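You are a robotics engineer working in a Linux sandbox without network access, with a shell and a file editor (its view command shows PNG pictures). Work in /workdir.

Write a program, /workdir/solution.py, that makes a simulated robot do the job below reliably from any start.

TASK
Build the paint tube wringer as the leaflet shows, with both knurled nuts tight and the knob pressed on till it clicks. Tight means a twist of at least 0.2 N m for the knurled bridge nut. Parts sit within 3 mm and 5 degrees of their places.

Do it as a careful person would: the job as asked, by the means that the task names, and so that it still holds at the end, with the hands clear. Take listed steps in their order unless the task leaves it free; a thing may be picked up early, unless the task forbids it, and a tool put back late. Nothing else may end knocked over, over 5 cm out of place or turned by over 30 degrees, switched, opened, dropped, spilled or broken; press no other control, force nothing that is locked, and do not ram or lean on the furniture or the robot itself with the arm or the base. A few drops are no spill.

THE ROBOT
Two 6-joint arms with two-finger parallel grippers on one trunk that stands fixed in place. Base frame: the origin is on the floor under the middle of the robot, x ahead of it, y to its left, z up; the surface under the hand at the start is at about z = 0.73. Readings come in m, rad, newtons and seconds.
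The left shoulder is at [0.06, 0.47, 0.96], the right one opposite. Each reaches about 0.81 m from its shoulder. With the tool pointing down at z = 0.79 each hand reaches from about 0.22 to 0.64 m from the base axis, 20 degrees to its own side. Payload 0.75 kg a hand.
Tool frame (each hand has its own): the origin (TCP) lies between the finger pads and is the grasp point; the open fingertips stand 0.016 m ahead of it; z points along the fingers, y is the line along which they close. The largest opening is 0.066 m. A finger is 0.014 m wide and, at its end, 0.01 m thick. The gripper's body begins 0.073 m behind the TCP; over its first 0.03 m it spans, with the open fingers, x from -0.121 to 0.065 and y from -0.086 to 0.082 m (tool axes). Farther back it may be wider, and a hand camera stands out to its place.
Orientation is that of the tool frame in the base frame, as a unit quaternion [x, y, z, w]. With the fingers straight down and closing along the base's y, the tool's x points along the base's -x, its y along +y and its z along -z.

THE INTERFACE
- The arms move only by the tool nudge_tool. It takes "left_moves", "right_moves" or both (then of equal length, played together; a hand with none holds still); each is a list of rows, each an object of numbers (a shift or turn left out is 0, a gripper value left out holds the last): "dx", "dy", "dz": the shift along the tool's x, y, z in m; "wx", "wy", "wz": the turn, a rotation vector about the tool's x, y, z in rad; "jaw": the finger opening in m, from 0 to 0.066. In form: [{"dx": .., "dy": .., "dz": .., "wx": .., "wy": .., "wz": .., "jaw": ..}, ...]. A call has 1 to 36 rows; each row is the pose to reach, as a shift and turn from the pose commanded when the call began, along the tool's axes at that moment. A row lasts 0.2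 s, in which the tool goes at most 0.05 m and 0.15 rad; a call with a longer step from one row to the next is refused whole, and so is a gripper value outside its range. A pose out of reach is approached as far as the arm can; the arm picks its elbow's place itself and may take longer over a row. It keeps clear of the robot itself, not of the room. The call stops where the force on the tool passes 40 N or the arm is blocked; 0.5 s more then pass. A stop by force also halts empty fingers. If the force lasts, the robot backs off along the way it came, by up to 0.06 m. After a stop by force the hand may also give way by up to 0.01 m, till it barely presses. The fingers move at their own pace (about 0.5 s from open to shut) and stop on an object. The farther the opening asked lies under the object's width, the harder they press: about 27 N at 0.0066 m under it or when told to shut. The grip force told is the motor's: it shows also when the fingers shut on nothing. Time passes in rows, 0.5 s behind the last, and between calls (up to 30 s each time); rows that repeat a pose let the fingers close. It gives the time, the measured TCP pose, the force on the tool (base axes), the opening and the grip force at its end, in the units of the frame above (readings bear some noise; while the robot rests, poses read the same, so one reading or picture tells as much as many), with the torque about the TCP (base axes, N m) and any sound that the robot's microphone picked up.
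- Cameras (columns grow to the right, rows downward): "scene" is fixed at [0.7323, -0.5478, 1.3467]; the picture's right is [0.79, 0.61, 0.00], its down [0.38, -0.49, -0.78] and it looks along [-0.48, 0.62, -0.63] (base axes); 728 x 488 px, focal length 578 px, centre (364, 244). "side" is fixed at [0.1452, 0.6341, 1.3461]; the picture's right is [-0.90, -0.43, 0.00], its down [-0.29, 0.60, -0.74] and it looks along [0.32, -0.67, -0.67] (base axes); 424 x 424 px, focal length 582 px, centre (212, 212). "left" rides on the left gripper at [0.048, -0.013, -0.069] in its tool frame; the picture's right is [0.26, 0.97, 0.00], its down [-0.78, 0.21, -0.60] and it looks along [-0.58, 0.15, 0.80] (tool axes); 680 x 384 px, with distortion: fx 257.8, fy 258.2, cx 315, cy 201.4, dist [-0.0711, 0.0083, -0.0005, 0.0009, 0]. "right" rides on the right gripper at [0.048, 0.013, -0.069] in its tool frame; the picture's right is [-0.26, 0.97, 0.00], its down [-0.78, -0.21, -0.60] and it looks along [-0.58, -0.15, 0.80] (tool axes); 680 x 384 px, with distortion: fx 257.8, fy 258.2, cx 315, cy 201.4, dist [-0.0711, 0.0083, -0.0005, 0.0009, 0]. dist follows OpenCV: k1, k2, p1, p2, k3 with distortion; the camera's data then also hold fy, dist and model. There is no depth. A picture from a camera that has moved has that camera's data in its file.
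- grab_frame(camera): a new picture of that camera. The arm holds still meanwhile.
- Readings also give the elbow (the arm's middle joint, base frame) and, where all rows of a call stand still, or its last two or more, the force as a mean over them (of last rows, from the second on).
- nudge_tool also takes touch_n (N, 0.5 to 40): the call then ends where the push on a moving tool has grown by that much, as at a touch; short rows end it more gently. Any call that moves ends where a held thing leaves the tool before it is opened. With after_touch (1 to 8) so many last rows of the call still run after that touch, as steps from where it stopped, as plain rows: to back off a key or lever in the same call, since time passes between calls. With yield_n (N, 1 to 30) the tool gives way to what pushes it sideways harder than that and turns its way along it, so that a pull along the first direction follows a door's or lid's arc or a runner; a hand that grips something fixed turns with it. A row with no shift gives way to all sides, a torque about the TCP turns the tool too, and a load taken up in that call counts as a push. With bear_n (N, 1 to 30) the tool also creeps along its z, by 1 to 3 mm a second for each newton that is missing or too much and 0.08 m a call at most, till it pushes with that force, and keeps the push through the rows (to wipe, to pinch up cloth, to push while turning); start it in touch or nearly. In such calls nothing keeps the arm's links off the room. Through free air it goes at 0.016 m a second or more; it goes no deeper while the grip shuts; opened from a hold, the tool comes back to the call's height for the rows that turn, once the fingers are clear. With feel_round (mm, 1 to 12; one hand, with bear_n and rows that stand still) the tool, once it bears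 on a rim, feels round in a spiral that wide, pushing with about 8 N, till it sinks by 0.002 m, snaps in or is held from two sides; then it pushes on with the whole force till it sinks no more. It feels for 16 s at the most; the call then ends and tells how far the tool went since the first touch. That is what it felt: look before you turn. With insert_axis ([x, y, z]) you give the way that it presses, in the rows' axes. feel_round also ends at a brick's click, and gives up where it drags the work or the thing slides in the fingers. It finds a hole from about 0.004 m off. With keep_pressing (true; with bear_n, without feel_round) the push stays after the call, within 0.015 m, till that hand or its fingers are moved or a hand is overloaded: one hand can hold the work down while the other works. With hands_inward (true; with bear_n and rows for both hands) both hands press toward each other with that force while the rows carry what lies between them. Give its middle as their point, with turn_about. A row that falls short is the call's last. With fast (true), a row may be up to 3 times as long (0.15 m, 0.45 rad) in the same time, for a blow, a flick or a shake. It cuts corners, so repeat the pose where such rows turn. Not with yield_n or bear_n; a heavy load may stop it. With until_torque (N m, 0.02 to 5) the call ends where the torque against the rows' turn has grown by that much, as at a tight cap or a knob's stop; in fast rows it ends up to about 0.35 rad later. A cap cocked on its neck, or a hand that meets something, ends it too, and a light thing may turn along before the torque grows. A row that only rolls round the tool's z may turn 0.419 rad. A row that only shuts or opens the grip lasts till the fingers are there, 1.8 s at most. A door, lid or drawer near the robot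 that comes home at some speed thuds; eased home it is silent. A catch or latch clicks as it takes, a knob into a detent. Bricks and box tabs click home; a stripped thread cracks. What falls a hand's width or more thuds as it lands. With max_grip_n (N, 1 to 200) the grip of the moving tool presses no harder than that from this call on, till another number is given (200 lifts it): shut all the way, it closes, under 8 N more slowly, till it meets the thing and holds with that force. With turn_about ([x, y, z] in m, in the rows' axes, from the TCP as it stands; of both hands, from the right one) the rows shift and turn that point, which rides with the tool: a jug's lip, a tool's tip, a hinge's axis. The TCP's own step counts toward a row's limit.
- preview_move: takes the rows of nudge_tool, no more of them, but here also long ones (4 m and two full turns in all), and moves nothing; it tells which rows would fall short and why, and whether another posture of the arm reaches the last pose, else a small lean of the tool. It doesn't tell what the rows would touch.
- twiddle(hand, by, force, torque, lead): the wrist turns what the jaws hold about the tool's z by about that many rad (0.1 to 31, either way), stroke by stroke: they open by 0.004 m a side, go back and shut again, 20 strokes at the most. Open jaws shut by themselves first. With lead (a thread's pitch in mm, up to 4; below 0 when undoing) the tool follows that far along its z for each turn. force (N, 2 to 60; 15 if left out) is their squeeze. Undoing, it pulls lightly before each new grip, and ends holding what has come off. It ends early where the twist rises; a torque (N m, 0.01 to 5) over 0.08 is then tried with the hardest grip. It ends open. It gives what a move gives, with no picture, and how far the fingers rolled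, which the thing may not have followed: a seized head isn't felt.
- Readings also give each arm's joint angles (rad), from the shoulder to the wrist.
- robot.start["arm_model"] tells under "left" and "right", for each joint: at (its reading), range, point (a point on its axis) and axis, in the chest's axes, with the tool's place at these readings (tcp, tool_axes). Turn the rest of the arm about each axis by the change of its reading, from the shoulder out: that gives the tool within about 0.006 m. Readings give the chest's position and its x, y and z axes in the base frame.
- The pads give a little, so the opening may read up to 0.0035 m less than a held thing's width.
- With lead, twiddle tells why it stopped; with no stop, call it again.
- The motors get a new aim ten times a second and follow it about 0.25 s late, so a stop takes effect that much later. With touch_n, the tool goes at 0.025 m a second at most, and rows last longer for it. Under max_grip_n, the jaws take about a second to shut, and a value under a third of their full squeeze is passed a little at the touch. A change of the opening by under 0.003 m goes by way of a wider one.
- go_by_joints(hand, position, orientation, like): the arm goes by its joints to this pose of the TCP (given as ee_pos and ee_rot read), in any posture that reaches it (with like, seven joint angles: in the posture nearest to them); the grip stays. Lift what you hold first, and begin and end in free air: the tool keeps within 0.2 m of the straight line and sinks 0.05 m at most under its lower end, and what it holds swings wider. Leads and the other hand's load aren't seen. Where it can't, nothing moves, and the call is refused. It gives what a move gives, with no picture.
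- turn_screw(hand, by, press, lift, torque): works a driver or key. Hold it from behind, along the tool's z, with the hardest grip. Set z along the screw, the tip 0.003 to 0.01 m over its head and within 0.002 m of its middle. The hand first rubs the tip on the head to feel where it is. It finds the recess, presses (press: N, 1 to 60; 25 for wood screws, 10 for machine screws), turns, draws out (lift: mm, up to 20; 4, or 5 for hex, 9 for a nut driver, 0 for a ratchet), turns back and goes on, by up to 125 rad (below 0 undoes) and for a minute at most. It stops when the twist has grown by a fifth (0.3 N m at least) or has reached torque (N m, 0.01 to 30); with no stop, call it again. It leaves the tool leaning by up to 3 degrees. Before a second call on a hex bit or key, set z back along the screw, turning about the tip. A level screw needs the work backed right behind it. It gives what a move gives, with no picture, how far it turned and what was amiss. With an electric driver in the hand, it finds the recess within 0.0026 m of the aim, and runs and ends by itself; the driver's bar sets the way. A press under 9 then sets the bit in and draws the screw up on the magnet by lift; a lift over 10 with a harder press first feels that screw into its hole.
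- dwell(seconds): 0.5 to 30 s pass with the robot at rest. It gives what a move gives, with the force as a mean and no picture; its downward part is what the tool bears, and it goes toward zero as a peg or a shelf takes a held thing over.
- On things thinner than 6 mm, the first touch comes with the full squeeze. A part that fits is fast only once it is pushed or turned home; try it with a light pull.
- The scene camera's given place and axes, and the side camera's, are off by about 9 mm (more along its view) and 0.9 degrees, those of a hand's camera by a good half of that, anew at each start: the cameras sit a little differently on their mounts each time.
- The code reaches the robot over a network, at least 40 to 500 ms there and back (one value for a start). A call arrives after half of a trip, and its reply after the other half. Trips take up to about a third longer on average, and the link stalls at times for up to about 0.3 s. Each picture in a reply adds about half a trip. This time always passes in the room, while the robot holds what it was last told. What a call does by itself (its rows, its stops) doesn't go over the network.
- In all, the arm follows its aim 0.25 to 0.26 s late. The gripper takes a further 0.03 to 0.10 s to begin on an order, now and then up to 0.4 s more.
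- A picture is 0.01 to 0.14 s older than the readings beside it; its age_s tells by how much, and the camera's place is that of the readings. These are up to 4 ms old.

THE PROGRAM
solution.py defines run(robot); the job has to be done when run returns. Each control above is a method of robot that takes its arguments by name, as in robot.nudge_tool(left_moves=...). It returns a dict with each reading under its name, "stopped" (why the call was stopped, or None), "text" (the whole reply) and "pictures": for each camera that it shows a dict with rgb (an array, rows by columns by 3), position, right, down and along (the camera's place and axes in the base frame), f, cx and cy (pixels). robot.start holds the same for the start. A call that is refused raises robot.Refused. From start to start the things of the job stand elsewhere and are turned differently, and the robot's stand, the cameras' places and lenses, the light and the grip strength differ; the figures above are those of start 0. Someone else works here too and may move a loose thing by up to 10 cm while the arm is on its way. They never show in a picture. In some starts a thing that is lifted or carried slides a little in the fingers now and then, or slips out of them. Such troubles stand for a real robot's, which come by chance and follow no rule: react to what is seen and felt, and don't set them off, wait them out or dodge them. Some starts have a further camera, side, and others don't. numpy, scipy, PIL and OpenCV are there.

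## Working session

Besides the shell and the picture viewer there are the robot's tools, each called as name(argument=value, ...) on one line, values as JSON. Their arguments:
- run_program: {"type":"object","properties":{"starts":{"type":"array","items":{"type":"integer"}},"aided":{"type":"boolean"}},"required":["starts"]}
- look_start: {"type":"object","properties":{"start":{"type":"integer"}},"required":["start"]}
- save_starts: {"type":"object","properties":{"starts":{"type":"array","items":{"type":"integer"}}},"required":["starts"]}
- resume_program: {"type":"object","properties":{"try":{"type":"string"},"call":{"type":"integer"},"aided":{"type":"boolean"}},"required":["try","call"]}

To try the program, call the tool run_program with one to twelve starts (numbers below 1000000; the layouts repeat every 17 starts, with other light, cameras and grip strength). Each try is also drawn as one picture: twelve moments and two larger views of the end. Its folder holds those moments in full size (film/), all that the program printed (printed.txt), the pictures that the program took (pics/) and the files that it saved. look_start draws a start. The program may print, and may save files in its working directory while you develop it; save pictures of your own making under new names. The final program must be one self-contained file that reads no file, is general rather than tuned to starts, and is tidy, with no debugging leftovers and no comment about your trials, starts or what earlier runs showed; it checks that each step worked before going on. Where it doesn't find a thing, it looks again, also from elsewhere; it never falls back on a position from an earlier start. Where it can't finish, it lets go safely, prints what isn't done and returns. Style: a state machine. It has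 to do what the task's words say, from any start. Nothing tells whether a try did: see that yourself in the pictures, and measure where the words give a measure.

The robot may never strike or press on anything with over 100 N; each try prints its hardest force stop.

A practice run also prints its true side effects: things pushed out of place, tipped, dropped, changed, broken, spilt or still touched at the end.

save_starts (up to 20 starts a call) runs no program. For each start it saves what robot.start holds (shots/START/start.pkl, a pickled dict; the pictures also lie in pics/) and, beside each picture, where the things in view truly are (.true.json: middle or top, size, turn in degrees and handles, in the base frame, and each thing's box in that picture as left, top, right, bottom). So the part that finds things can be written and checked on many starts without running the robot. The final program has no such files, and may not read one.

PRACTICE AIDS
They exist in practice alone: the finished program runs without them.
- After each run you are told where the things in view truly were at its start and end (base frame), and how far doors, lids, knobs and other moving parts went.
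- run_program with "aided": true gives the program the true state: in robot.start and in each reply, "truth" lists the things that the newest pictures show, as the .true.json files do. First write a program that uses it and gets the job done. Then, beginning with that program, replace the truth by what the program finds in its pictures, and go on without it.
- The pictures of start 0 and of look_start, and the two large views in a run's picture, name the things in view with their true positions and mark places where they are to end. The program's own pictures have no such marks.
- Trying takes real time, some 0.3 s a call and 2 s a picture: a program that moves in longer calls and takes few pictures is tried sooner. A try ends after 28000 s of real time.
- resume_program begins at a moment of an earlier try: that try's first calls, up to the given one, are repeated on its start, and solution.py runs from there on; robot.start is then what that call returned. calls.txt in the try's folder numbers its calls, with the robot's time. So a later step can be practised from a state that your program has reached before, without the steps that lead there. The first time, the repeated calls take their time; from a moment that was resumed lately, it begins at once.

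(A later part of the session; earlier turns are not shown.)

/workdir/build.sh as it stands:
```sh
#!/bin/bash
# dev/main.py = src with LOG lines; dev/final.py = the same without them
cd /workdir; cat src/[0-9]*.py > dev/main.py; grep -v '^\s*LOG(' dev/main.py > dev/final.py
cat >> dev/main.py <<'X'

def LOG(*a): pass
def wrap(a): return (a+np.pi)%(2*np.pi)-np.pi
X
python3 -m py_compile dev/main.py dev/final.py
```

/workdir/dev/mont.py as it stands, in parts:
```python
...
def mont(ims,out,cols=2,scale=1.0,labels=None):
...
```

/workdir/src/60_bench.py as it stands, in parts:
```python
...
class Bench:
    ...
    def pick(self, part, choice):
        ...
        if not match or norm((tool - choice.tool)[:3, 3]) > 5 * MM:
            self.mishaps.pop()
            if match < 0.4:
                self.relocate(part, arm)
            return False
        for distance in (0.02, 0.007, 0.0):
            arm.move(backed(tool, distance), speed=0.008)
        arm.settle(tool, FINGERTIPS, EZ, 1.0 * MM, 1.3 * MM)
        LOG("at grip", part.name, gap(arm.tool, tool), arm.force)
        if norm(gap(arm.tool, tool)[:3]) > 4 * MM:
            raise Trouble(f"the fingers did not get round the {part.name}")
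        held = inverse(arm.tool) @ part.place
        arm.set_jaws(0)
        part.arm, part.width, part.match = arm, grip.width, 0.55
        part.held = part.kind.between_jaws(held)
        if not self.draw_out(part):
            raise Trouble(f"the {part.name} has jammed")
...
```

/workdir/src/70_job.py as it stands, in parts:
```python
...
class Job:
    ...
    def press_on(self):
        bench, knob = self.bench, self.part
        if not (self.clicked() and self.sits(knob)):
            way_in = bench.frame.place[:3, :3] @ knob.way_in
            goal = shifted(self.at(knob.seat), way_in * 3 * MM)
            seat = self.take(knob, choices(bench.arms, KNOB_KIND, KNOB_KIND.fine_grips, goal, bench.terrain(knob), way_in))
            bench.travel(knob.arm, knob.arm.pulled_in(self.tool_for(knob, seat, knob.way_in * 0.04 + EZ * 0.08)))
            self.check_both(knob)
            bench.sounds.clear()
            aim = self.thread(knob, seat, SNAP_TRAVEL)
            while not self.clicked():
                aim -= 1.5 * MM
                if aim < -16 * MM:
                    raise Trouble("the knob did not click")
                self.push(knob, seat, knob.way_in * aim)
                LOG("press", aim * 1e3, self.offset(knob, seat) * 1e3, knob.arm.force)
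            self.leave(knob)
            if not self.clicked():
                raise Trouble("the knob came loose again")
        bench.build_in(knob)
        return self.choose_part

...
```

```bash
cd /workdir; sed -n 100,116p src/30_arm.py; sed -i '/self.force = np.array(reply.get/d' src/30_arm.py; sed -i 's/, arm\.force)/)/; s/, knob\.arm\.force)/)/' src/60_bench.py src/70_job.py; grep -n "force" src/*.py; ./build.sh; cp dev/final.py solution.py; python3 -c "import solution"; sed -n 1690,2045p solution.py
```

```text
        self.friction = Friction()
        self.ways, self.trim = np.zeros((2, 6))
        self.aim = self.q
        self.touch_up = np.eye(4)
        self.mat_colours = []

    def note(self, reply):
        self.read = pose(Rotation.from_quat(reply[self.side + "_ee_rot"]).as_matrix(), reply[self.side + "_ee_pos"])
        self.q = backward(self.shoulder, self.read)
        self.opening = reply[self.side + "_gripper_width"]
        self.force = np.array(reply.get(self.side + "_mean force", reply[self.side + "_contact_force"]))
        self.torque = np.array(reply[self.side + "_ft_torque"])
        self.sounds += [line for line in reply.get("text", "").splitlines() if line.startswith("heard")]
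        self.reply = reply
        return reply

    @property
        raise Trouble(f"could not get hold of the {part.name}")


# ---------------------------------------------------------------------------------------------- the job

THREAD_START, LEAD, FEEL_HEIGHT = 6.3 * MM, 1 * MM / (2 * np.pi), 0.9 * MM
APPROACH, CAUGHT, SKIDDED, SNAP_TRAVEL = 8 * MM, 3.5 * MM, 3.5 * MM, 2.5 * MM
WIGGLES = np.array([2, 3, 4, 4]) * MM
SEATED = np.array([0.8 * MM, 1.5 * MM, 0.6 * MM, 0.01, 0.01, 0.01])
ON_STUD = np.array([0.3 * MM, 0.3 * MM, 3 * MM, 0.005, 0.005, 1e-4])
NUDGES = np.array([[0, 0], [0, 0], [0.8, 0], [-0.8, 0], [0, 0.8], [0, -0.8]]) * MM
TIGHT, ROLL_FRICTION = 0.2, 0.06
KNURL, ASTRAY, SEAT_PLAY = 0.4 * MM, 2.2 * MM, 2.5 * MM
REGRIP_PLAY = np.array([0.9, 1.2, 1.6]) * MM
FIRM_STROKE = np.arange(11) * 0.06
LONGEST_SWING, MOST_TURNS, MOST_FIRM_STROKES = 14, 14, 24
MOST_TROUBLES = 12


def kit():
    """The parts in the leaflet's order."""
    def seat(rot, *place):
        return pose(rot, np.array(place) * MM)

    nut_level = CHEEK_TOP + BRIDGE_THICK
    return [Part("steel roller", STEEL_KIND, seat(ALONG_SHAFT, SLOT_X, 0, 38), EZ, 47 * MM),
            Part("brass roller", BRASS_KIND, seat(ALONG_SHAFT, SLOT_X, 0, 59.5), EZ, 26 * MM),
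            Part("bridge", BRIDGE_KIND, seat(None, STUD_X - 10, 0, CHEEK_TOP), EZ, (STUD_TOP - CHEEK_TOP) * MM),
            Part("left nut", NUT_KIND, seat(None, STUD_X, STUD_Y, nut_level), EZ, (STUD_TOP - nut_level) * MM),
            Part("right nut", NUT_KIND, seat(None, STUD_X, -STUD_Y, nut_level), EZ, (STUD_TOP - nut_level) * MM),
            Part("knob", KNOB_KIND, seat(ALONG_SHAFT, SLOT_X, -53.5, 38), -EY, 14.5 * MM)]


class Job:
    """The assembly as a state machine: each state is a method that gives the next state."""

    def __init__(self, robot):
        self.robot, self.parts = robot, kit()
        self.bench = self.part = self.turner = None
        self.calibrated = False
        self.troubles = 0

    def step(self, state):
        try:
            return state()
        except (Trouble, self.robot.Refused, np.linalg.LinAlgError) as trouble:
            print("Trouble:", trouble)
            self.troubles += 1
            return self.recover if self.bench and self.troubles < MOST_TROUBLES else self.give_up

    # ------------------------------------------------------------------ states

    def look_round(self):
        bench = self.bench = self.bench or Bench(self.robot, self.parts)
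        for arm in bench.arms:
            arm.reset_command()
        views = bench.calibrate(bench.right) + bench.calibrate(bench.left)
        self.calibrated = True
        bench.find_lost(views)
        return self.choose_part

    def choose_part(self):
        self.part = next((part for part in self.parts if not part.done), None)
        if self.part is None:
            return self.finish
        return {NUT_KIND: self.start_nut, KNOB_KIND: self.press_on}.get(self.part.kind, self.lower_in)

    def lower_in(self):
        bench, part = self.bench, self.part
        if not self.sits(part):
            puts = choices(bench.arms, part.kind, part.kind.fine_grips, self.at(part.seat), bench.terrain(part), EZ)
            self.thread(part, self.take(part, puts), 0.0)
            self.leave(part)
        bench.build_in(part)
        return self.choose_part

    def start_nut(self):
        bench, nut = self.bench, self.part
        loose = [part for part in self.parts if part.kind is NUT_KIND and not part.fitted]
        for part, place in zip(loose, sorted((part.place for part in loose), key=self.nut_order)):
            part.place = place
        puts = turning_choices(bench.arms, self.at(nut.seat), bench.terrain(nut))
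        if puts and bench.is_in(nut):
            put = min(puts.values(), key=lambda put: put.total)
            self.reach_for(nut, put)
        else:
            put = bench.fetch(nut, puts)
            self.thread(nut, nut.seat @ pose(rot_z(put.arc[0])), THREAD_START)
            put.arm.relax()
            nut.arm, nut.place = None, self.at(raised(nut.seat, THREAD_START))
            if angle_between(put.arm.tool[:3, 2], put.tool[:3, 2]) > 0.05:
                self.grip_again(nut, put, THREAD_START, put.arc[0])
        self.turner, nut.fitted = put, True
        return self.run_nut_down

    def run_nut_down(self):
        """Long strokes, till the fingers slip round the seated nut. Least is the lowest that it may be by now."""
        nut, put = self.part, self.turner
        height = least = self.bench.misfit(nut)[0]
        angles, unseen, spent = put.arc[0] - put.arc, 0.0, 0.0
        while spent < MOST_TURNS * 2 * np.pi:
            turned, slipped, _ = self.stroke(nut, put, angles, least)
            height, least, unseen, spent = height - LEAD * turned, least - LEAD * turned, unseen + turned, spent + max(turned, 1.0)
            if unseen > 6 or slipped or turned < angles[-1] or least < FEEL_HEIGHT:
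                height, unseen = self.nut_height(nut, max(height, 0.0), put.arm), 0.0
                least = min(least, height)
            if slipped and height < SEAT_PLAY:
                if least < FEEL_HEIGHT:
                    return self.tighten_nut
                least = FEEL_HEIGHT
            self.grip_again(nut, put, height, put.arc[0])
        raise Trouble(f"the {nut.name} does not run down its stud")

    def tighten_nut(self):
        """Short, slow strokes with the hardest grip; longer ones would squeeze the fingers off the nut."""
        nut, put, twists = self.part, self.turner, []
        for _ in range(MOST_FIRM_STROKES):
            self.grip_again(nut, put, 0.0, put.arc.mean() + FIRM_STROKE.mean())
            _, slipped, twist = self.stroke(nut, put, FIRM_STROKE, 0.0, through=True)
            twists += [twist] * slipped
            if self.nut_height(nut, 0.0, put.arm) < SEAT_PLAY and is_tight(twists):
                nut.arm, nut.width, nut.held = put.arm, put.grip.width, inverse(put.arm.tool) @ self.at(nut.seat)
                self.leave(nut)
                self.bench.build_in(nut)
                print(f"The {nut.name} is tight, at a twist of {max(twists):.2f} N m.")
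                return self.choose_part
        raise Trouble(f"the {nut.name} does not get tight")

    def press_on(self):
        bench, knob = self.bench, self.part
        if not (self.clicked() and self.sits(knob)):
            way_in = bench.frame.place[:3, :3] @ knob.way_in
            goal = shifted(self.at(knob.seat), way_in * 3 * MM)
            seat = self.take(knob, choices(bench.arms, KNOB_KIND, KNOB_KIND.fine_grips, goal, bench.terrain(knob), way_in))
            bench.travel(knob.arm, knob.arm.pulled_in(self.tool_for(knob, seat, knob.way_in * 0.04 + EZ * 0.08)))
            self.check_both(knob)
            bench.sounds.clear()
            aim = self.thread(knob, seat, SNAP_TRAVEL)
            while not self.clicked():
                aim -= 1.5 * MM
                if aim < -16 * MM:
                    raise Trouble("the knob did not click")
                self.push(knob, seat, knob.way_in * aim)
            self.leave(knob)
            if not self.clicked():
                raise Trouble("the knob came loose again")
        bench.build_in(knob)
        return self.choose_part

    def recover(self):
        """Frees the hands, and finds the frame and every loose part anew."""
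        bench = self.bench
        if not self.calibrated:
            return self.look_round
        for arm in bench.arms:
            if arm not in bench.parked:
                bench.withdraw(arm)
            load = bench.load_of(arm)
            if load is not None:
                if bench.frame.lost:
                    bench.relocate(bench.frame, arm)
                bench.lay_down(load, {})
        for part in bench.things:
            part.fitted, part.lost = part.done, not part.done
        bench.find_lost()
        return self.choose_part

    def give_up(self):
        for arm in self.bench.arms if self.bench else ():
            with suppress(Trouble, self.robot.Refused):
                self.bench.withdraw(arm)
                if self.bench.load_of(arm):
                    self.bench.lay_down(self.bench.load_of(arm), {})
                self.bench.park(arm)
        print("Not done:", ", ".join(part.name for part in self.parts if not part.done) or "clearing the hands")

    def finish(self):
        for arm in self.bench.arms:
            self.bench.park(arm)
        print("The wringer is built.")

    # ------------------------------------------------------------------ putting parts in

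    def at(self, seat):
        return self.bench.frame.place @ seat

    def sits(self, part):
        along, aside, tilt = self.bench.misfit(part)
        return abs(along) < 2.8 * MM and aside < 2.8 * MM and tilt < 0.07

    def clicked(self):
        """Whether the knob's catch was last heard to take rather than to let go."""
        heard = [sound for sound in self.bench.sounds if any(word in sound for word in ("snap", "click", "pop"))]
        return bool(heard) and "pop" not in heard[-1]

    def take(self, part, puts):
        """Fetches the part, and gives its seat turned as suits the hand."""
        frame = self.bench.frame.place
        put = self.bench.fetch(part, puts)
        return pose((inverse(frame) @ put.tool @ inverse(put.grip.tool))[:3, :3], part.seat[:3, 3])

    def tool_for(self, part, seat, offset):
        return self.at(shifted(seat, offset)) @ inverse(part.held)

    def offset(self, part, seat):
        """Where the held part is from its seat, in the frame's axes."""
        return (inverse(self.bench.frame.place) @ part.arm.tool @ part.held)[:3, 3] - seat[:3, 3]

    def check_both(self, part):
        view = part.arm.look()
        self.bench.measure_load(part, view)
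        self.bench.measure_frame(view, part.arm)

    def push(self, part, seat, offset):
        part.arm.move(self.tool_for(part, seat, offset), speed=0.004, free=False)

    def slide(self, part, seat, end, nudge, aim):
        """Feeds the part toward its seat in steps, keeping it lined up, till it is at the end, stays behind or skids off.
        Gives the aim reached."""
        arm, way_in, entry = part.arm, part.way_in, part.entry
        axis, guides = self.bench.frame.place[:3, :3] @ way_in, carry(part.held, part.kind.guides)
        slack, stuck_at, wiggles = 0.0, np.inf, []
        while True:
            offset = self.offset(part, seat)
            distance = offset @ way_in
            if distance > entry + MM:
                slack = np.clip(distance - aim, 0, CAUGHT)
            elif norm(sideways(offset, way_in)) > SKIDDED:
                return aim
            behind = distance - aim - slack
            if distance < stuck_at - 1.5 * MM:
                stuck_at, wiggles = distance, list(WIGGLES)
            if distance < end + 0.3 * MM or behind > CAUGHT and (distance < end + 1.5 * MM or not wiggles):
                return aim
            if behind > CAUGHT:
                arm.wiggle(wiggles.pop(0))
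                aim -= MM
            else:
                close = -MM < distance - entry < 4.5 * MM
                if behind < CAUGHT / 2:
                    arm.settle(self.tool_for(part, seat, way_in * distance + nudge), guides, axis, (0.6 if close else 1.1) * MM, tries=1 + 2 * close)
                aim -= 2 * MM if abs(distance - entry) < 6 * MM or behind > CAUGHT / 2 else 3.5 * MM
            self.push(part, seat, way_in * aim + nudge)

    def thread(self, part, seat, end):
        """Lines the held part up before its entry and slides it in till it is this far from its seat.
        Tries anew where it catches; a nut that holds on when drawn back has taken its thread. Gives the aim reached."""
        arm, way_in, entry = part.arm, part.way_in, part.entry
        self.bench.travel(arm, arm.pulled_in(self.tool_for(part, seat, way_in * (entry + 0.024))))
        for nudge in NUDGES @ np.array([EX, np.cross(way_in, EX)]):
            arm.move(self.tool_for(part, seat, way_in * (entry + APPROACH + 0.005)), speed=0.006)
            self.check_both(part)
            arm.move(self.tool_for(part, seat, way_in * (entry + APPROACH) + nudge), speed=0.004)
            along = entry + APPROACH
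            for _ in range(2):
                aim = self.slide(part, seat, end, nudge, along)
                self.check_both(part)
                along, aside, tilt = self.bench.misfit(part)
                if along - end < min(2.5 * MM, (entry - end) / 2) and aside < SKIDDED and tilt < 0.13:
                    return aim
                if along > entry - 5 * MM or aside > 2.5 * MM or tilt > 0.13:
                    break
            if not self.bench.draw_out(part):
                if part.kind is NUT_KIND:
                    return aim
                break
        raise Trouble(f"the {part.name} does not go into its place")

    def leave(self, part):
        """Lets go, and sees that the part sits in its place."""
        bench, arm = self.bench, part.arm
        bench.let_go(part)
        part.place, part.fitted = self.at(part.seat), True
        view = arm.look()
        bench.measure_frame(view, arm)
        part.place, score = fit(part.kind.shape, part.place, [view], SEATED, bench.solids(part), (5, 3))
        if score < 0.35 or not self.sits(part):
            raise Trouble(f"the {part.name} does not sit in its place")
        part.place = self.at(part.seat)

    # ------------------------------------------------------------------ nuts

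    def nut_order(self, place):
        """A nut that is on the stud already comes first, else the one farther left."""
        return norm((place - self.at(self.part.seat))[:3, 3]) > 15 * MM, -place[1, 3]

    def stroke(self, nut, put, angles, height, through=False):
        """Turns the held nut clockwise about its stud, near its seat step by step. Fingers that slip ride up on the knurl,
        which ends the stroke unless it is to go through. Gives the angle done, whether they slipped, and the most twist felt."""
        arm, axis = put.arm, self.at(nut.seat)
        closing = unit(sideways(arm.tool[:3, 1], EZ))
        axis = shifted(axis, closing * (closing @ (arm.tool - axis)[:3, 3]))
        start = inverse(axis) @ arm.tool
        tools = [axis @ pose(rot_z(-angle), -EZ * min(LEAD * angle, max(height, 0))) @ start for angle in angles]
        done, narrowest, slipped, twist, astray = 0, arm.opening, False, 0.0, False
        while done < len(angles) - 1 and not astray and (through or not slipped):
            goal = np.clip((height - LEAD * angles > FEEL_HEIGHT).sum() - 1, done + 1, done + LONGEST_SWING)
            arm.swing_round(tools, done, goal, wait=2)
            done, narrowest, twist = goal, min(narrowest, arm.opening), max(twist, arm.torque[2])
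            astray = norm(gap(arm.tool, tools[done])[:2]) > ASTRAY
            slipped = bool(slipped or arm.opening > narrowest + KNURL or arm.torque[2] > TIGHT + ROLL_FRICTION)
        return angles[done], slipped, twist

    def nut_height(self, nut, guess, arm):
        view = arm.look()
        nut.place = self.at(raised(nut.seat, guess))
        self.bench.measure_frame(view, arm)
        if not self.bench.measure(nut, view, ON_STUD):
            raise Trouble(f"the {nut.name} is not on its stud")
        return self.bench.misfit(nut)[0]

    def reach_for(self, nut, put):
        """Brings the open hand down round a nut that is on its stud."""
        bench, arm, height = self.bench, put.arm, self.bench.misfit(nut)[0]
        bench.park(bench.other(arm))
        arm.set_jaws(put.grip.opening)
        bench.travel(arm, backed(raised(put.tool, height), HOVER))
        height = self.nut_height(nut, height, arm)
        arm.move(backed(self.at(raised(nut.seat, height) @ pose(rot_z(put.arc[0]))) @ put.grip.tool, 0.004), speed=0.008)
        self.grip_again(nut, put, height, put.arc[0])

    def grip_again(self, nut, put, height, angle):
        """Opens, swings to this angle of the arc and takes hold of the nut anew."""
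        arm, arc = put.arm, put.arc
        arm.relax()
        arm.set_jaws(put.grip.opening)
        level = raised(self.at(nut.seat), max(1.5 * MM, height - MM))
        here = arc[0] - (arc[0] + 0.3 - yaw_of(inverse(level) @ arm.tool @ inverse(put.grip.tool))) % (2 * np.pi) + 0.3
        tools = [level @ pose(rot_z(a)) @ put.grip.tool for a in np.linspace(here, angle, int(abs(angle - here) / ARC_STEP) + 2)]
        arm.swing_round(tools, 0, len(tools) - 1)
        middle = carry(inverse(put.grip.tool), [NUT_KIND.centre])
        if not any(arm.settle(tools[-1], middle, EZ, within, 2 * within, 3) for within in REGRIP_PLAY):
            raise Trouble(f"the hand cannot get round the {nut.name}")
        arm.set_jaws(0)
        if abs(arm.opening - put.grip.width) > 3 * MM:
            raise Trouble(f"the {nut.name} is not on its stud")
        arm.relax()


def is_tight(twists):
    """From the most twist felt in each stroke that slipped. It is read at rest, when some of it has eased, so a clear one
    counts soon and a bare one only after more strokes."""
    return any(len(twists) >= count and max(twists) > level for count, level in ((2, TIGHT + 2 * ROLL_FRICTION), (4, TIGHT + ROLL_FRICTION), (7, TIGHT)))


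def run(robot):
    job = Job(robot)
    state = job.look_round
    while state:
        state = job.step(state)
```

run_program(starts=[170,171,172,173,174,175,176,177,178,179,180,181], aided=false)

```text
start 170: the program ran to its end; ended at 1110 s after 630 calls; force stops 0; side effects: none; picture: runs/051_start170/film.png
truly, at the start (base frame, m): steel drive roller middle [0.33, 0.193, 0.753], turned 0.0 degrees; brass roller middle [0.43, 0.205, 0.753], turned 0.0 degrees; black bridge middle [0.416, -0.229, 0.742], turned 139.0 degrees; knurled bridge nut middle [0.492, 0.107, 0.745], turned -39.0 degrees; knurled bridge nut middle [0.276, -0.217, 0.745], turned -24.0 degrees; cream knob middle [0.283, 0.055, 0.749], turned -49.0 degrees; wringer frame middle [0.392, 0.03, 0.784], turned -90.0 degrees; wringer work mat middle [0.39, 0.03, 0.743], turned -90.0 degrees; wringer leaflet middle [0.701, -0.055, 0.863], turned -95.0 degrees
truly, at the end (base frame, m): steel drive roller middle [0.409, 0.018, 0.776], turned 0.0 degrees; brass roller middle [0.41, 0.028, 0.797], turned -1.0 degrees; black bridge middle [0.417, 0.029, 0.812], turned -90.0 degrees; knurled bridge nut middle [0.427, 0.068, 0.828], turned 140.0 degrees; knurled bridge nut middle [0.426, -0.012, 0.828], turned -56.0 degrees; cream knob middle [0.409, -0.036, 0.776], turned 180.0 degrees
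The left nut is tight, at a twist of 0.41 N m.
The right nut is tight, at a twist of 0.35 N m.
The wringer is built.

start 171: the program ran to its end; ended at 1291 s after 743 calls; force stops 0; side effects: none; picture: runs/051_start171/film.png
truly, at the start (base frame, m): steel drive roller middle [0.38, 0.193, 0.753], turned 0.0 degrees; brass roller middle [0.48, 0.205, 0.753], turned 0.0 degrees; black bridge middle [0.439, -0.191, 0.745], turned 120.0 degrees; knurled bridge nut middle [0.325, -0.029, 0.745], turned 34.0 degrees; knurled bridge nut middle [0.561, -0.05, 0.745], turned -42.0 degrees; cream knob middle [0.543, 0.115, 0.749], turned 130.0 degrees; wringer frame middle [0.443, 0.03, 0.784], turned -90.0 degrees; wringer work mat middle [0.44, 0.03, 0.743], turned -90.0 degrees; wringer leaflet middle [0.73, 0.141, 0.863], turned -89.0 degrees
truly, at the end (base frame, m): steel drive roller middle [0.462, 0.018, 0.776], turned 0.0 degrees; brass roller middle [0.462, 0.03, 0.797], turned -1.0 degrees; black bridge middle [0.469, 0.03, 0.812], turned -91.0 degrees; knurled bridge nut middle [0.479, 0.069, 0.828], turned 78.0 degrees; knurled bridge nut middle [0.478, -0.011, 0.828], turned -44.0 degrees; cream knob middle [0.461, -0.036, 0.776], turned 0.0 degrees
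The left nut is tight, at a twist of 0.45 N m.
The right nut is tight, at a twist of 0.37 N m.
The wringer is built.

start 172: the program ran to its end; ended at 1357 s after 804 calls; force stops 0; side effects: none; picture: runs/051_start172/film.png
truly, at the start (base frame, m): steel drive roller middle [0.43, 0.243, 0.753], turned 0.0 degrees; brass roller middle [0.53, 0.255, 0.753], turned 0.0 degrees; black bridge middle [0.395, -0.186, 0.738], turned -7.0 degrees; knurled bridge nut middle [0.596, 0.234, 0.745], turned -30.0 degrees; knurled bridge nut middle [0.346, -0.103, 0.745], turned 99.0 degrees; cream knob middle [0.637, -0.026, 0.749], turned 9.0 degrees; wringer frame middle [0.493, 0.08, 0.784], turned -90.0 degrees; wringer work mat middle [0.49, 0.08, 0.743], turned -90.0 degrees
truly, at the end (base frame, m): steel drive roller middle [0.511, 0.069, 0.776], turned -1.0 degrees; brass roller middle [0.511, 0.079, 0.797], turned -1.0 degrees; black bridge middle [0.517, 0.079, 0.812], turned -92.0 degrees; knurled bridge nut middle [0.529, 0.119, 0.828], turned 5.0 degrees; knurled bridge nut middle [0.527, 0.039, 0.828], turned 123.0 degrees; cream knob middle [0.51, 0.015, 0.776], turned 179.0 degrees
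The left nut is tight, at a twist of 0.39 N m.
The right nut is tight, at a twist of 0.28 N m.
The wringer is built.

start 173: the program ran to its end; ended at 1549 s after 741 calls; force stops 0; side effects: none; picture: runs/051_start173/film.png
truly, at the start (base frame, m): steel drive roller middle [0.28, 0.193, 0.753], turned 0.0 degrees; brass roller middle [0.38, 0.205, 0.753], turned 0.0 degrees; black bridge middle [0.46, 0.037, 0.745], turned 67.0 degrees; knurled bridge nut middle [0.214, -0.218, 0.745], turned -92.0 degrees; knurled bridge nut middle [0.303, -0.12, 0.745], turned 69.0 degrees; cream knob middle [0.397, -0.085, 0.749], turned -129.0 degrees; wringer frame middle [0.343, 0.03, 0.784], turned -90.0 degrees; wringer work mat middle [0.34, 0.03, 0.743], turned -90.0 degrees; wringer leaflet middle [0.637, 0.118, 0.863], turned -89.0 degrees
truly, at the end (base frame, m): steel drive roller middle [0.361, 0.019, 0.776], turned 0.0 degrees; brass roller middle [0.362, 0.03, 0.797], turned 0.0 degrees; black bridge middle [0.369, 0.03, 0.812], turned -90.0 degrees; knurled bridge nut middle [0.378, -0.01, 0.828], turned -142.0 degrees; knurled bridge nut middle [0.378, 0.07, 0.828], turned -96.0 degrees; cream knob middle [0.361, -0.034, 0.776], turned 0.0 degrees
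Trouble: the left nut is not on its stud
The left nut is tight, at a twist of 0.45 N m.
The right nut is tight, at a twist of 0.37 N m.
The wringer is built.

start 174: the program ran to its end; ended at 1303 s after 731 calls; force stops 0; side effects: none; picture: runs/051_start174/film.png
truly, at the start (base frame, m): steel drive roller middle [0.33, 0.243, 0.753], turned 0.0 degrees; brass roller middle [0.43, 0.255, 0.753], turned 0.0 degrees; black bridge middle [0.485, -0.026, 0.745], turned -20.0 degrees; knurled bridge nut middle [0.378, -0.126, 0.745], turned 38.0 degrees; knurled bridge nut middle [0.244, -0.077, 0.745], turned 97.0 degrees; cream knob middle [0.292, 0.021, 0.749], turned 163.0 degrees; wringer frame middle [0.393, 0.08, 0.784], turned -90.0 degrees; wringer work mat middle [0.39, 0.08, 0.743], turned -90.0 degrees; wringer leaflet middle [0.693, 0.116, 0.863], turned -89.0 degrees
truly, at the end (base frame, m): steel drive roller middle [0.411, 0.069, 0.776], turned 0.0 degrees; brass roller middle [0.41, 0.08, 0.797], turned 0.0 degrees; black bridge middle [0.418, 0.079, 0.812], turned -90.0 degrees; knurled bridge nut middle [0.427, 0.04, 0.828], turned 115.0 degrees; knurled bridge nut middle [0.428, 0.12, 0.828], turned 148.0 degrees; cream knob middle [0.411, 0.015, 0.776], turned 0.0 degrees
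The left nut is tight, at a twist of 0.40 N m.
Trouble: stopped in row 9 (left hand): the held thing left the tool; the commanded pose is now the measured one
The right nut is tight, at a twist of 0.31 N m.
The wringer is built.

start 175: the program ran to its end; ended at 1137 s after 613 calls; force stops 0; side effects: none; picture: runs/051_start175/film.png
truly, at the start (base frame, m): steel drive roller middle [0.28, 0.293, 0.753], turned 0.0 degrees; brass roller middle [0.38, 0.305, 0.753], turned 0.0 degrees; black bridge middle [0.373, -0.01, 0.747], turned -79.0 degrees; knurled bridge nut middle [0.476, -0.028, 0.745], turned 47.0 degrees; knurled bridge nut middle [0.278, -0.016, 0.745], turned -6.0 degrees; cream knob middle [0.298, -0.143, 0.744], turned -23.0 degrees; wringer frame middle [0.343, 0.13, 0.784], turned -90.0 degrees; wringer work mat middle [0.34, 0.13, 0.743], turned -90.0 degrees; wringer leaflet middle [0.652, 0.098, 0.863], turned -96.0 degrees
truly, at the end (base frame, m): steel drive roller middle [0.36, 0.119, 0.776], turned 0.0 degrees; brass roller middle [0.361, 0.13, 0.797], turned 0.0 degrees; black bridge middle [0.367, 0.13, 0.812], turned -90.0 degrees; knurled bridge nut middle [0.377, 0.09, 0.828], turned 156.0 degrees; knurled bridge nut middle [0.378, 0.17, 0.828], turned 135.0 degrees; cream knob middle [0.361, 0.065, 0.776], turned 0.0 degrees; wringer frame middle [0.343, 0.13, 0.784], turned -90.0 degrees; wringer work mat middle [0.34, 0.13, 0.743], turned -90.0 degrees
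The left nut is tight, at a twist of 0.53 N m.
The right nut is tight, at a twist of 0.35 N m.
The wringer is built.

start 176: the program ran to its end; ended at 1308 s after 753 calls; force stops 0; side effects: none; picture: runs/051_start176/film.png
truly, at the start (base frame, m): steel drive roller middle [0.38, 0.193, 0.753], turned 0.0 degrees; brass roller middle [0.48, 0.205, 0.753], turned 0.0 degrees; black bridge middle [0.303, -0.209, 0.742], turned 88.0 degrees; knurled bridge nut middle [0.322, 0.147, 0.745], turned 22.0 degrees; knurled bridge nut middle [0.563, -0.081, 0.745], turned -40.0 degrees; cream knob middle [0.313, 0.01, 0.749], turned 80.0 degrees; wringer frame middle [0.442, 0.03, 0.784], turned -90.0 degrees; wringer work mat middle [0.44, 0.03, 0.743], turned -90.0 degrees
truly, at the end (base frame, m): steel drive roller middle [0.463, 0.016, 0.776], turned 0.0 degrees; brass roller middle [0.463, 0.028, 0.797], turned 0.0 degrees; black bridge middle [0.469, 0.028, 0.812], turned -91.0 degrees; knurled bridge nut middle [0.48, 0.067, 0.828], turned 10.0 degrees; knurled bridge nut middle [0.479, -0.013, 0.828], turned -43.0 degrees; cream knob middle [0.463, -0.038, 0.776], turned -180.0 degrees
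The left nut is tight, at a twist of 0.36 N m.
The right nut is tight, at a twist of 0.29 N m.
The wringer is built.

start 177: the program ran to its end; ended at 1474 s after 734 calls; force stops 0; side effects: none; picture: runs/051_start177/film.png
truly, at the start (base frame, m): steel drive roller middle [0.379, 0.093, 0.753], turned 0.0 degrees; brass roller middle [0.479, 0.105, 0.753], turned 0.0 degrees; black bridge middle [0.461, -0.232, 0.747], turned -80.0 degrees; knurled bridge nut middle [0.475, -0.336, 0.741], turned -36.0 degrees; knurled bridge nut middle [0.587, -0.089, 0.745], turned -122.0 degrees; cream knob middle [0.31, -0.27, 0.749], turned 89.0 degrees; wringer frame middle [0.443, -0.07, 0.784], turned -90.0 degrees; wringer work mat middle [0.44, -0.07, 0.743], turned -90.0 degrees
truly, at the end (base frame, m): steel drive roller middle [0.461, -0.08, 0.776], turned 0.0 degrees; brass roller middle [0.461, -0.068, 0.797], turned 0.0 degrees; black bridge middle [0.468, -0.069, 0.812], turned -90.0 degrees; knurled bridge nut middle [0.477, -0.109, 0.828], turned -146.0 degrees; knurled bridge nut middle [0.478, -0.029, 0.828], turned -70.0 degrees; cream knob middle [0.461, -0.134, 0.776], turned -1.0 degrees
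The left nut is tight, at a twist of 0.37 N m.
The right nut is tight, at a twist of 0.40 N m.
The wringer is built.

start 178: the program ran to its end; ended at 1131 s after 583 calls; force stops 0; side effects: none; picture: runs/051_start178/film.png
truly, at the start (base frame, m): steel drive roller middle [0.28, 0.293, 0.753], turned 0.0 degrees; brass roller middle [0.38, 0.305, 0.753], turned 0.0 degrees; black bridge middle [0.434, -0.037, 0.748], turned -172.0 degrees; knurled bridge nut middle [0.447, 0.026, 0.745], turned -90.0 degrees; knurled bridge nut middle [0.339, 0.033, 0.745], turned -81.0 degrees; cream knob middle [0.412, -0.101, 0.749], turned -175.0 degrees; wringer frame middle [0.343, 0.13, 0.784], turned -90.0 degrees; wringer work mat middle [0.34, 0.13, 0.743], turned -90.0 degrees; wringer leaflet middle [0.658, 0.078, 0.863], turned -100.0 degrees
truly, at the end (base frame, m): steel drive roller middle [0.362, 0.118, 0.776], turned 0.0 degrees; brass roller middle [0.362, 0.13, 0.797], turned 180.0 degrees; black bridge middle [0.369, 0.129, 0.812], turned -90.0 degrees; knurled bridge nut middle [0.378, 0.089, 0.828], turned 70.0 degrees; knurled bridge nut middle [0.378, 0.169, 0.828], turned 138.0 degrees; cream knob middle [0.362, 0.064, 0.776], turned 0.0 degrees; wringer frame middle [0.344, 0.129, 0.784], turned -90.0 degrees; wringer work mat middle [0.341, 0.13, 0.743], turned -90.0 degrees
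The left nut is tight, at a twist of 0.44 N m.
The right nut is tight, at a twist of 0.38 N m.
The wringer is built.

start 179: the program ran to its end; ended at 1461 s after 711 calls; force stops 0; side effects: none; picture: runs/051_start179/film.png
truly, at the start (base frame, m): steel drive roller middle [0.43, 0.343, 0.753], turned 0.0 degrees; brass roller middle [0.53, 0.355, 0.753], turned 0.0 degrees; black bridge middle [0.575, -0.037, 0.745], turned -164.0 degrees; knurled bridge nut middle [0.643, 0.254, 0.745], turned 104.0 degrees; knurled bridge nut middle [0.455, -0.068, 0.745], turned 31.0 degrees; cream knob middle [0.371, -0.073, 0.749], turned -129.0 degrees; wringer frame middle [0.493, 0.18, 0.784], turned -90.0 degrees; wringer work mat middle [0.49, 0.18, 0.743], turned -90.0 degrees; wringer leaflet middle [0.774, 0.18, 0.863], turned -90.0 degrees
truly, at the end (base frame, m): steel drive roller middle [0.509, 0.171, 0.776], turned 0.0 degrees; brass roller middle [0.508, 0.182, 0.797], turned 1.0 degrees; black bridge middle [0.516, 0.182, 0.812], turned -89.0 degrees; knurled bridge nut middle [0.525, 0.222, 0.828], turned 178.0 degrees; knurled bridge nut middle [0.526, 0.142, 0.828], turned 5.0 degrees; cream knob middle [0.509, 0.117, 0.776], turned 0.0 degrees; wringer frame middle [0.491, 0.182, 0.784], turned -89.0 degrees; wringer work mat middle [0.49, 0.18, 0.743], turned -90.0 degrees
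The left nut is tight, at a twist of 0.39 N m.
Trouble: stopped in row 10 (left hand): the held thing left the tool; the commanded pose is now the measured one
The right nut is tight, at a twist of 0.35 N m.
The wringer is built.

start 180: the program ran to its end; ended at 1192 s after 630 calls; force stops 0; side effects: none; picture: runs/051_start180/film.png
truly, at the start (base frame, m): steel drive roller middle [0.429, 0.343, 0.753], turned 0.0 degrees; brass roller middle [0.529, 0.355, 0.753], turned 0.0 degrees; black bridge middle [0.508, 0.064, 0.745], turned -180.0 degrees; knurled bridge nut middle [0.579, 0.142, 0.745], turned -96.0 degrees; knurled bridge nut middle [0.507, -0.114, 0.737], turned 44.0 degrees; cream knob middle [0.424, -0.121, 0.741], turned 114.0 degrees; wringer frame middle [0.492, 0.18, 0.784], turned -90.0 degrees; wringer work mat middle [0.49, 0.18, 0.743], turned -90.0 degrees
truly, at the end (base frame, m): steel drive roller middle [0.51, 0.169, 0.776], turned 0.0 degrees; brass roller middle [0.51, 0.18, 0.797], turned 0.0 degrees; black bridge middle [0.517, 0.18, 0.812], turned -90.0 degrees; knurled bridge nut middle [0.527, 0.22, 0.828], turned 171.0 degrees; knurled bridge nut middle [0.527, 0.14, 0.828], turned -150.0 degrees; cream knob middle [0.51, 0.115, 0.776], turned 1.0 degrees; wringer frame middle [0.492, 0.18, 0.784], turned -90.0 degrees; wringer work mat middle [0.49, 0.18, 0.743], turned -90.0 degrees
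The left nut is tight, at a twist of 0.46 N m.
The right nut is tight, at a twist of 0.42 N m.
The wringer is built.

start 181: the program ran to its end; ended at 1609 s after 904 calls; force stops 0; side effects: none; picture: runs/051_start181/film.png
truly, at the start (base frame, m): steel drive roller middle [0.43, 0.143, 0.753], turned 0.0 degrees; brass roller middle [0.53, 0.155, 0.753], turned 0.0 degrees; black bridge middle [0.509, -0.171, 0.746], turned 122.0 degrees; knurled bridge nut middle [0.599, -0.097, 0.745], turned 52.0 degrees; knurled bridge nut middle [0.347, -0.053, 0.745], turned 133.0 degrees; cream knob middle [0.597, -0.182, 0.749], turned -157.0 degrees; wringer frame middle [0.493, -0.02, 0.784], turned -90.0 degrees; wringer work mat middle [0.49, -0.02, 0.743], turned -90.0 degrees
truly, at the end (base frame, m): steel drive roller middle [0.511, -0.031, 0.776], turned 1.0 degrees; brass roller middle [0.511, -0.02, 0.797], turned 1.0 degrees; black bridge middle [0.517, -0.021, 0.812], turned -90.0 degrees; knurled bridge nut middle [0.528, -0.061, 0.828], turned 50.0 degrees; knurled bridge nut middle [0.527, 0.019, 0.828], turned 154.0 degrees; cream knob middle [0.512, -0.085, 0.776], turned -179.0 degrees
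The left nut is tight, at a twist of 0.27 N m.
The right nut is tight, at a twist of 0.30 N m.
The wringer is built.
```

View /workdir/runs/051_start173/film.png

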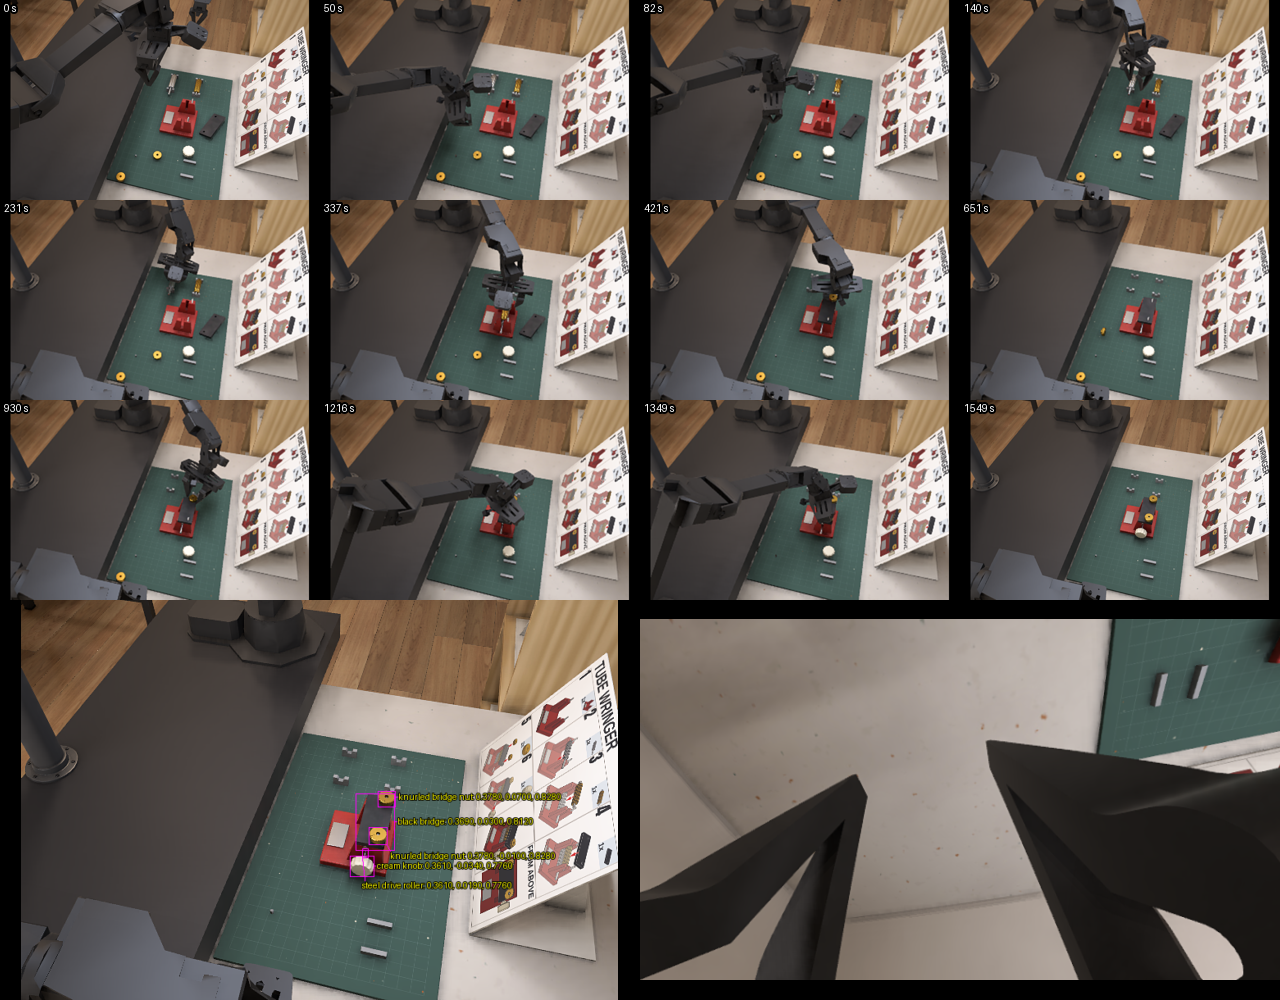

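```bash
cd /workdir/runs; ls 051_start173 051_start173/film; ls 051_start173/pics | wc -l; head -5 051_start173/calls.txt | cut -c1-300; for s in 173 174 179; do grep -n -i "left the tool\|thud\|heard" 051_start$s/calls.txt | cut -c1-250; done
```

```text
051_start173:
calls.txt
film
film.png
pics
printed.txt
solution.py

051_start173/film:
00_0s.png
01_50s.png
02_82s.png
03_140s.png
04_231s.png
05_337s.png
06_421s.png
07_651s.png
08_930s.png
09_1216s.png
10_1349s.png
11_1549s.png
244
1 3.6 s go_by_joints
2 4.4 s go_by_joints
3 8.3 s nudge_tool
4 12.1 s nudge_tool
5 12.2 s grab_frame
```

```bash
cd /workdir/runs/051_start173; awk '$2>395 && $2<500' calls.txt | awk '{printf "%s:%s:%s ",$1,$2,substr($4,1,4)}'; echo; ls pics | grep png | tr '\n' ' '; cat /workdir/dev/mont.py
```

```text
191:395.2:nudg 192:395.3:grab 193:397.1:nudg 194:398.3:nudg 195:399.4:nudg 196:400.4:nudg 197:401.8:nudg 198:403.2:nudg 199:403.3:grab 200:411.3:nudg 201:414.2:nudg 202:415.4:nudg 203:415.5:grab 204:417.1:nudg 205:418.1:nudg 206:419.1:nudg 207:420.1:nudg 208:421.1:nudg 209:422.2:nudg 210:423.2:nudg 211:423.3:grab 212:424.7:nudg 213:428.8:nudg 214:428.9:grab 215:430.7:nudg 216:431.7:nudg 217:433.6:nudg 218:434.4:go_b 219:442.4:nudg 220:444.9:nudg 221:445.0:grab 222:448.1:nudg 223:448.2:grab 224:455.3:nudg 225:455.4:grab 226:457.6:nudg 227:457.7:grab 228:461.4:nudg 229:461.5:grab 230:465.3:nudg 231:465.4:grab 232:467.4:nudg 233:467.6:grab 234:471.6:nudg 235:471.7:grab 236:479.2:nudg 237:487.1:nudg 238:487.2:grab 239:490.3:nudg 240:490.4:grab 241:497.3:nudg 242:497.4:grab 243:499.5:nudg 244:499.6:grab 
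000_left.png 000_right.png 000_scene.png 000_side.png 006_right.png 009_right.png 011_right.png 014_right.png 016_right.png 019_right.png 022_right.png 024_right.png 027_right.png 030_right.png 033_right.png 035_right.png 038_right.png 040_right.png 043_right.png 045_right.png 048_right.png 050_right.png 054_left.png 057_left.png 059_left.png 062_left.png 064_left.png 067_left.png 069_left.png 072_left.png 074_left.png 077_left.png 079_left.png 082_left.png 084_left.png 087_left.png 089_left.png 091_left.png 094_left.png 096_left.png 101_left.png 108_left.png 111_left.png 136_left.png 140_left.png 144_left.png 152_left.png 156_left.png 177_left.png 181_left.png 185_left.png 191_left.png 196_left.png 215_left.png 219_left.png 222_left.png 230_left.png 234_left.png 243_left.png 246_left.png 254_left.png 256_left.png 258_left.png 260_left.png 262_left.png 264_left.png 266_left.png 269_left.png 272_right.png 274_right.png 277_right.png 279_right.png 281_right.png 283_right.png 285_right.png 287_right.png 293_left.png 299_left.png 302_left.png 310_left.png 312_left.png 314_left.png 319_right.png 325_right.png 328_right.png 336_right.png 338_right.png 340_right.png 344_right.png 351_right.png 355_right.png 367_left.png 374_left.png 378_left.png 392_left.png 408_left.png 430_left.png 460_left.png 501_left.png 520_left.png 537_left.png 541_left.png 546_right.png 552_right.png 556_right.png 567_right.png 579_right.png 603_right.png 620_right.png 635_right.png 665_right.png 699_right.png 712_right.png 731_right.png 749_right.png 753_right.png 756_right.png 762_right.png 766_right.png 769_right.png 786_right.png 792_right.png import sys,pickle,cv2,numpy as np
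def mont(ims,out,cols=2,scale=1.0,labels=None):
    o=[]
    for i,im in enumerate(ims):
        im=cv2.resize(im,None,fx=scale,fy=scale,interpolation=cv2.INTER_CUBIC) if scale!=1 else im.copy()
        if labels: cv2.putText(im,str(labels[i]),(4,16),0,0.5,(0,255,255),1,cv2.LINE_AA)
        o.append(im)
    h=max(i.shape[0] for i in o); w=max(i.shape[1] for i in o)
    o=[cv2.copyMakeBorder(i,0,h-i.shape[0],0,w-i.shape[1],0) for i in o]
    while len(o)%cols: o.append(np.zeros_like(o[0]))
    cv2.imwrite(out,np.vstack([np.hstack(o[i:i+cols]) for i in range(0,len(o),cols)]))
if __name__=='__main__':
    log=pickle.load(open(sys.argv[1],'rb'))
    idx=eval(sys.argv[2]); cols=int(sys.argv[3]) if len(sys.argv)>3 else 2; sc=float(sys.argv[4]) if len(sys.argv)>4 else 1
    mont([np.ascontiguousarray(log[i]['pic']['rgb'][...,::-1]) for i in idx],'/workdir/v/a.png',cols,sc,[f"{i} {log[i]['tag']} {log[i]['cam']}" for i in idx])
```

```bash
cd /workdir/dev; python3 - <<'X'
from mont import mont
import cv2
ids=[191,196,215,219,222,230,234,243,246]
mont([cv2.imread(f'/workdir/runs/051_start173/pics/{i:03d}_left.png')[40:330,130:520] for i in ids],'/workdir/v/a.png',3,1.1,ids)
X
cd ../runs/051_start173; grep -c grab calls.txt; grep grab calls.txt | sed -n 40,56p | tr '\n' ';'
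```

```text
118
112 264.5 s grab_frame;116 269.8 s grab_frame;119 285.1 s grab_frame;127 294.1 s grab_frame;130 300.0 s grab_frame;150 319.8 s grab_frame;154 324.7 s grab_frame;157 344.5 s grab_frame;163 351.4 s grab_frame;167 363.1 s grab_frame;185 381.1 s grab_frame;189 386.0 s grab_frame;192 395.3 s grab_frame;199 403.3 s grab_frame;203 415.5 s grab_frame;211 423.3 s grab_frame;214 428.9 s grab_frame;
```

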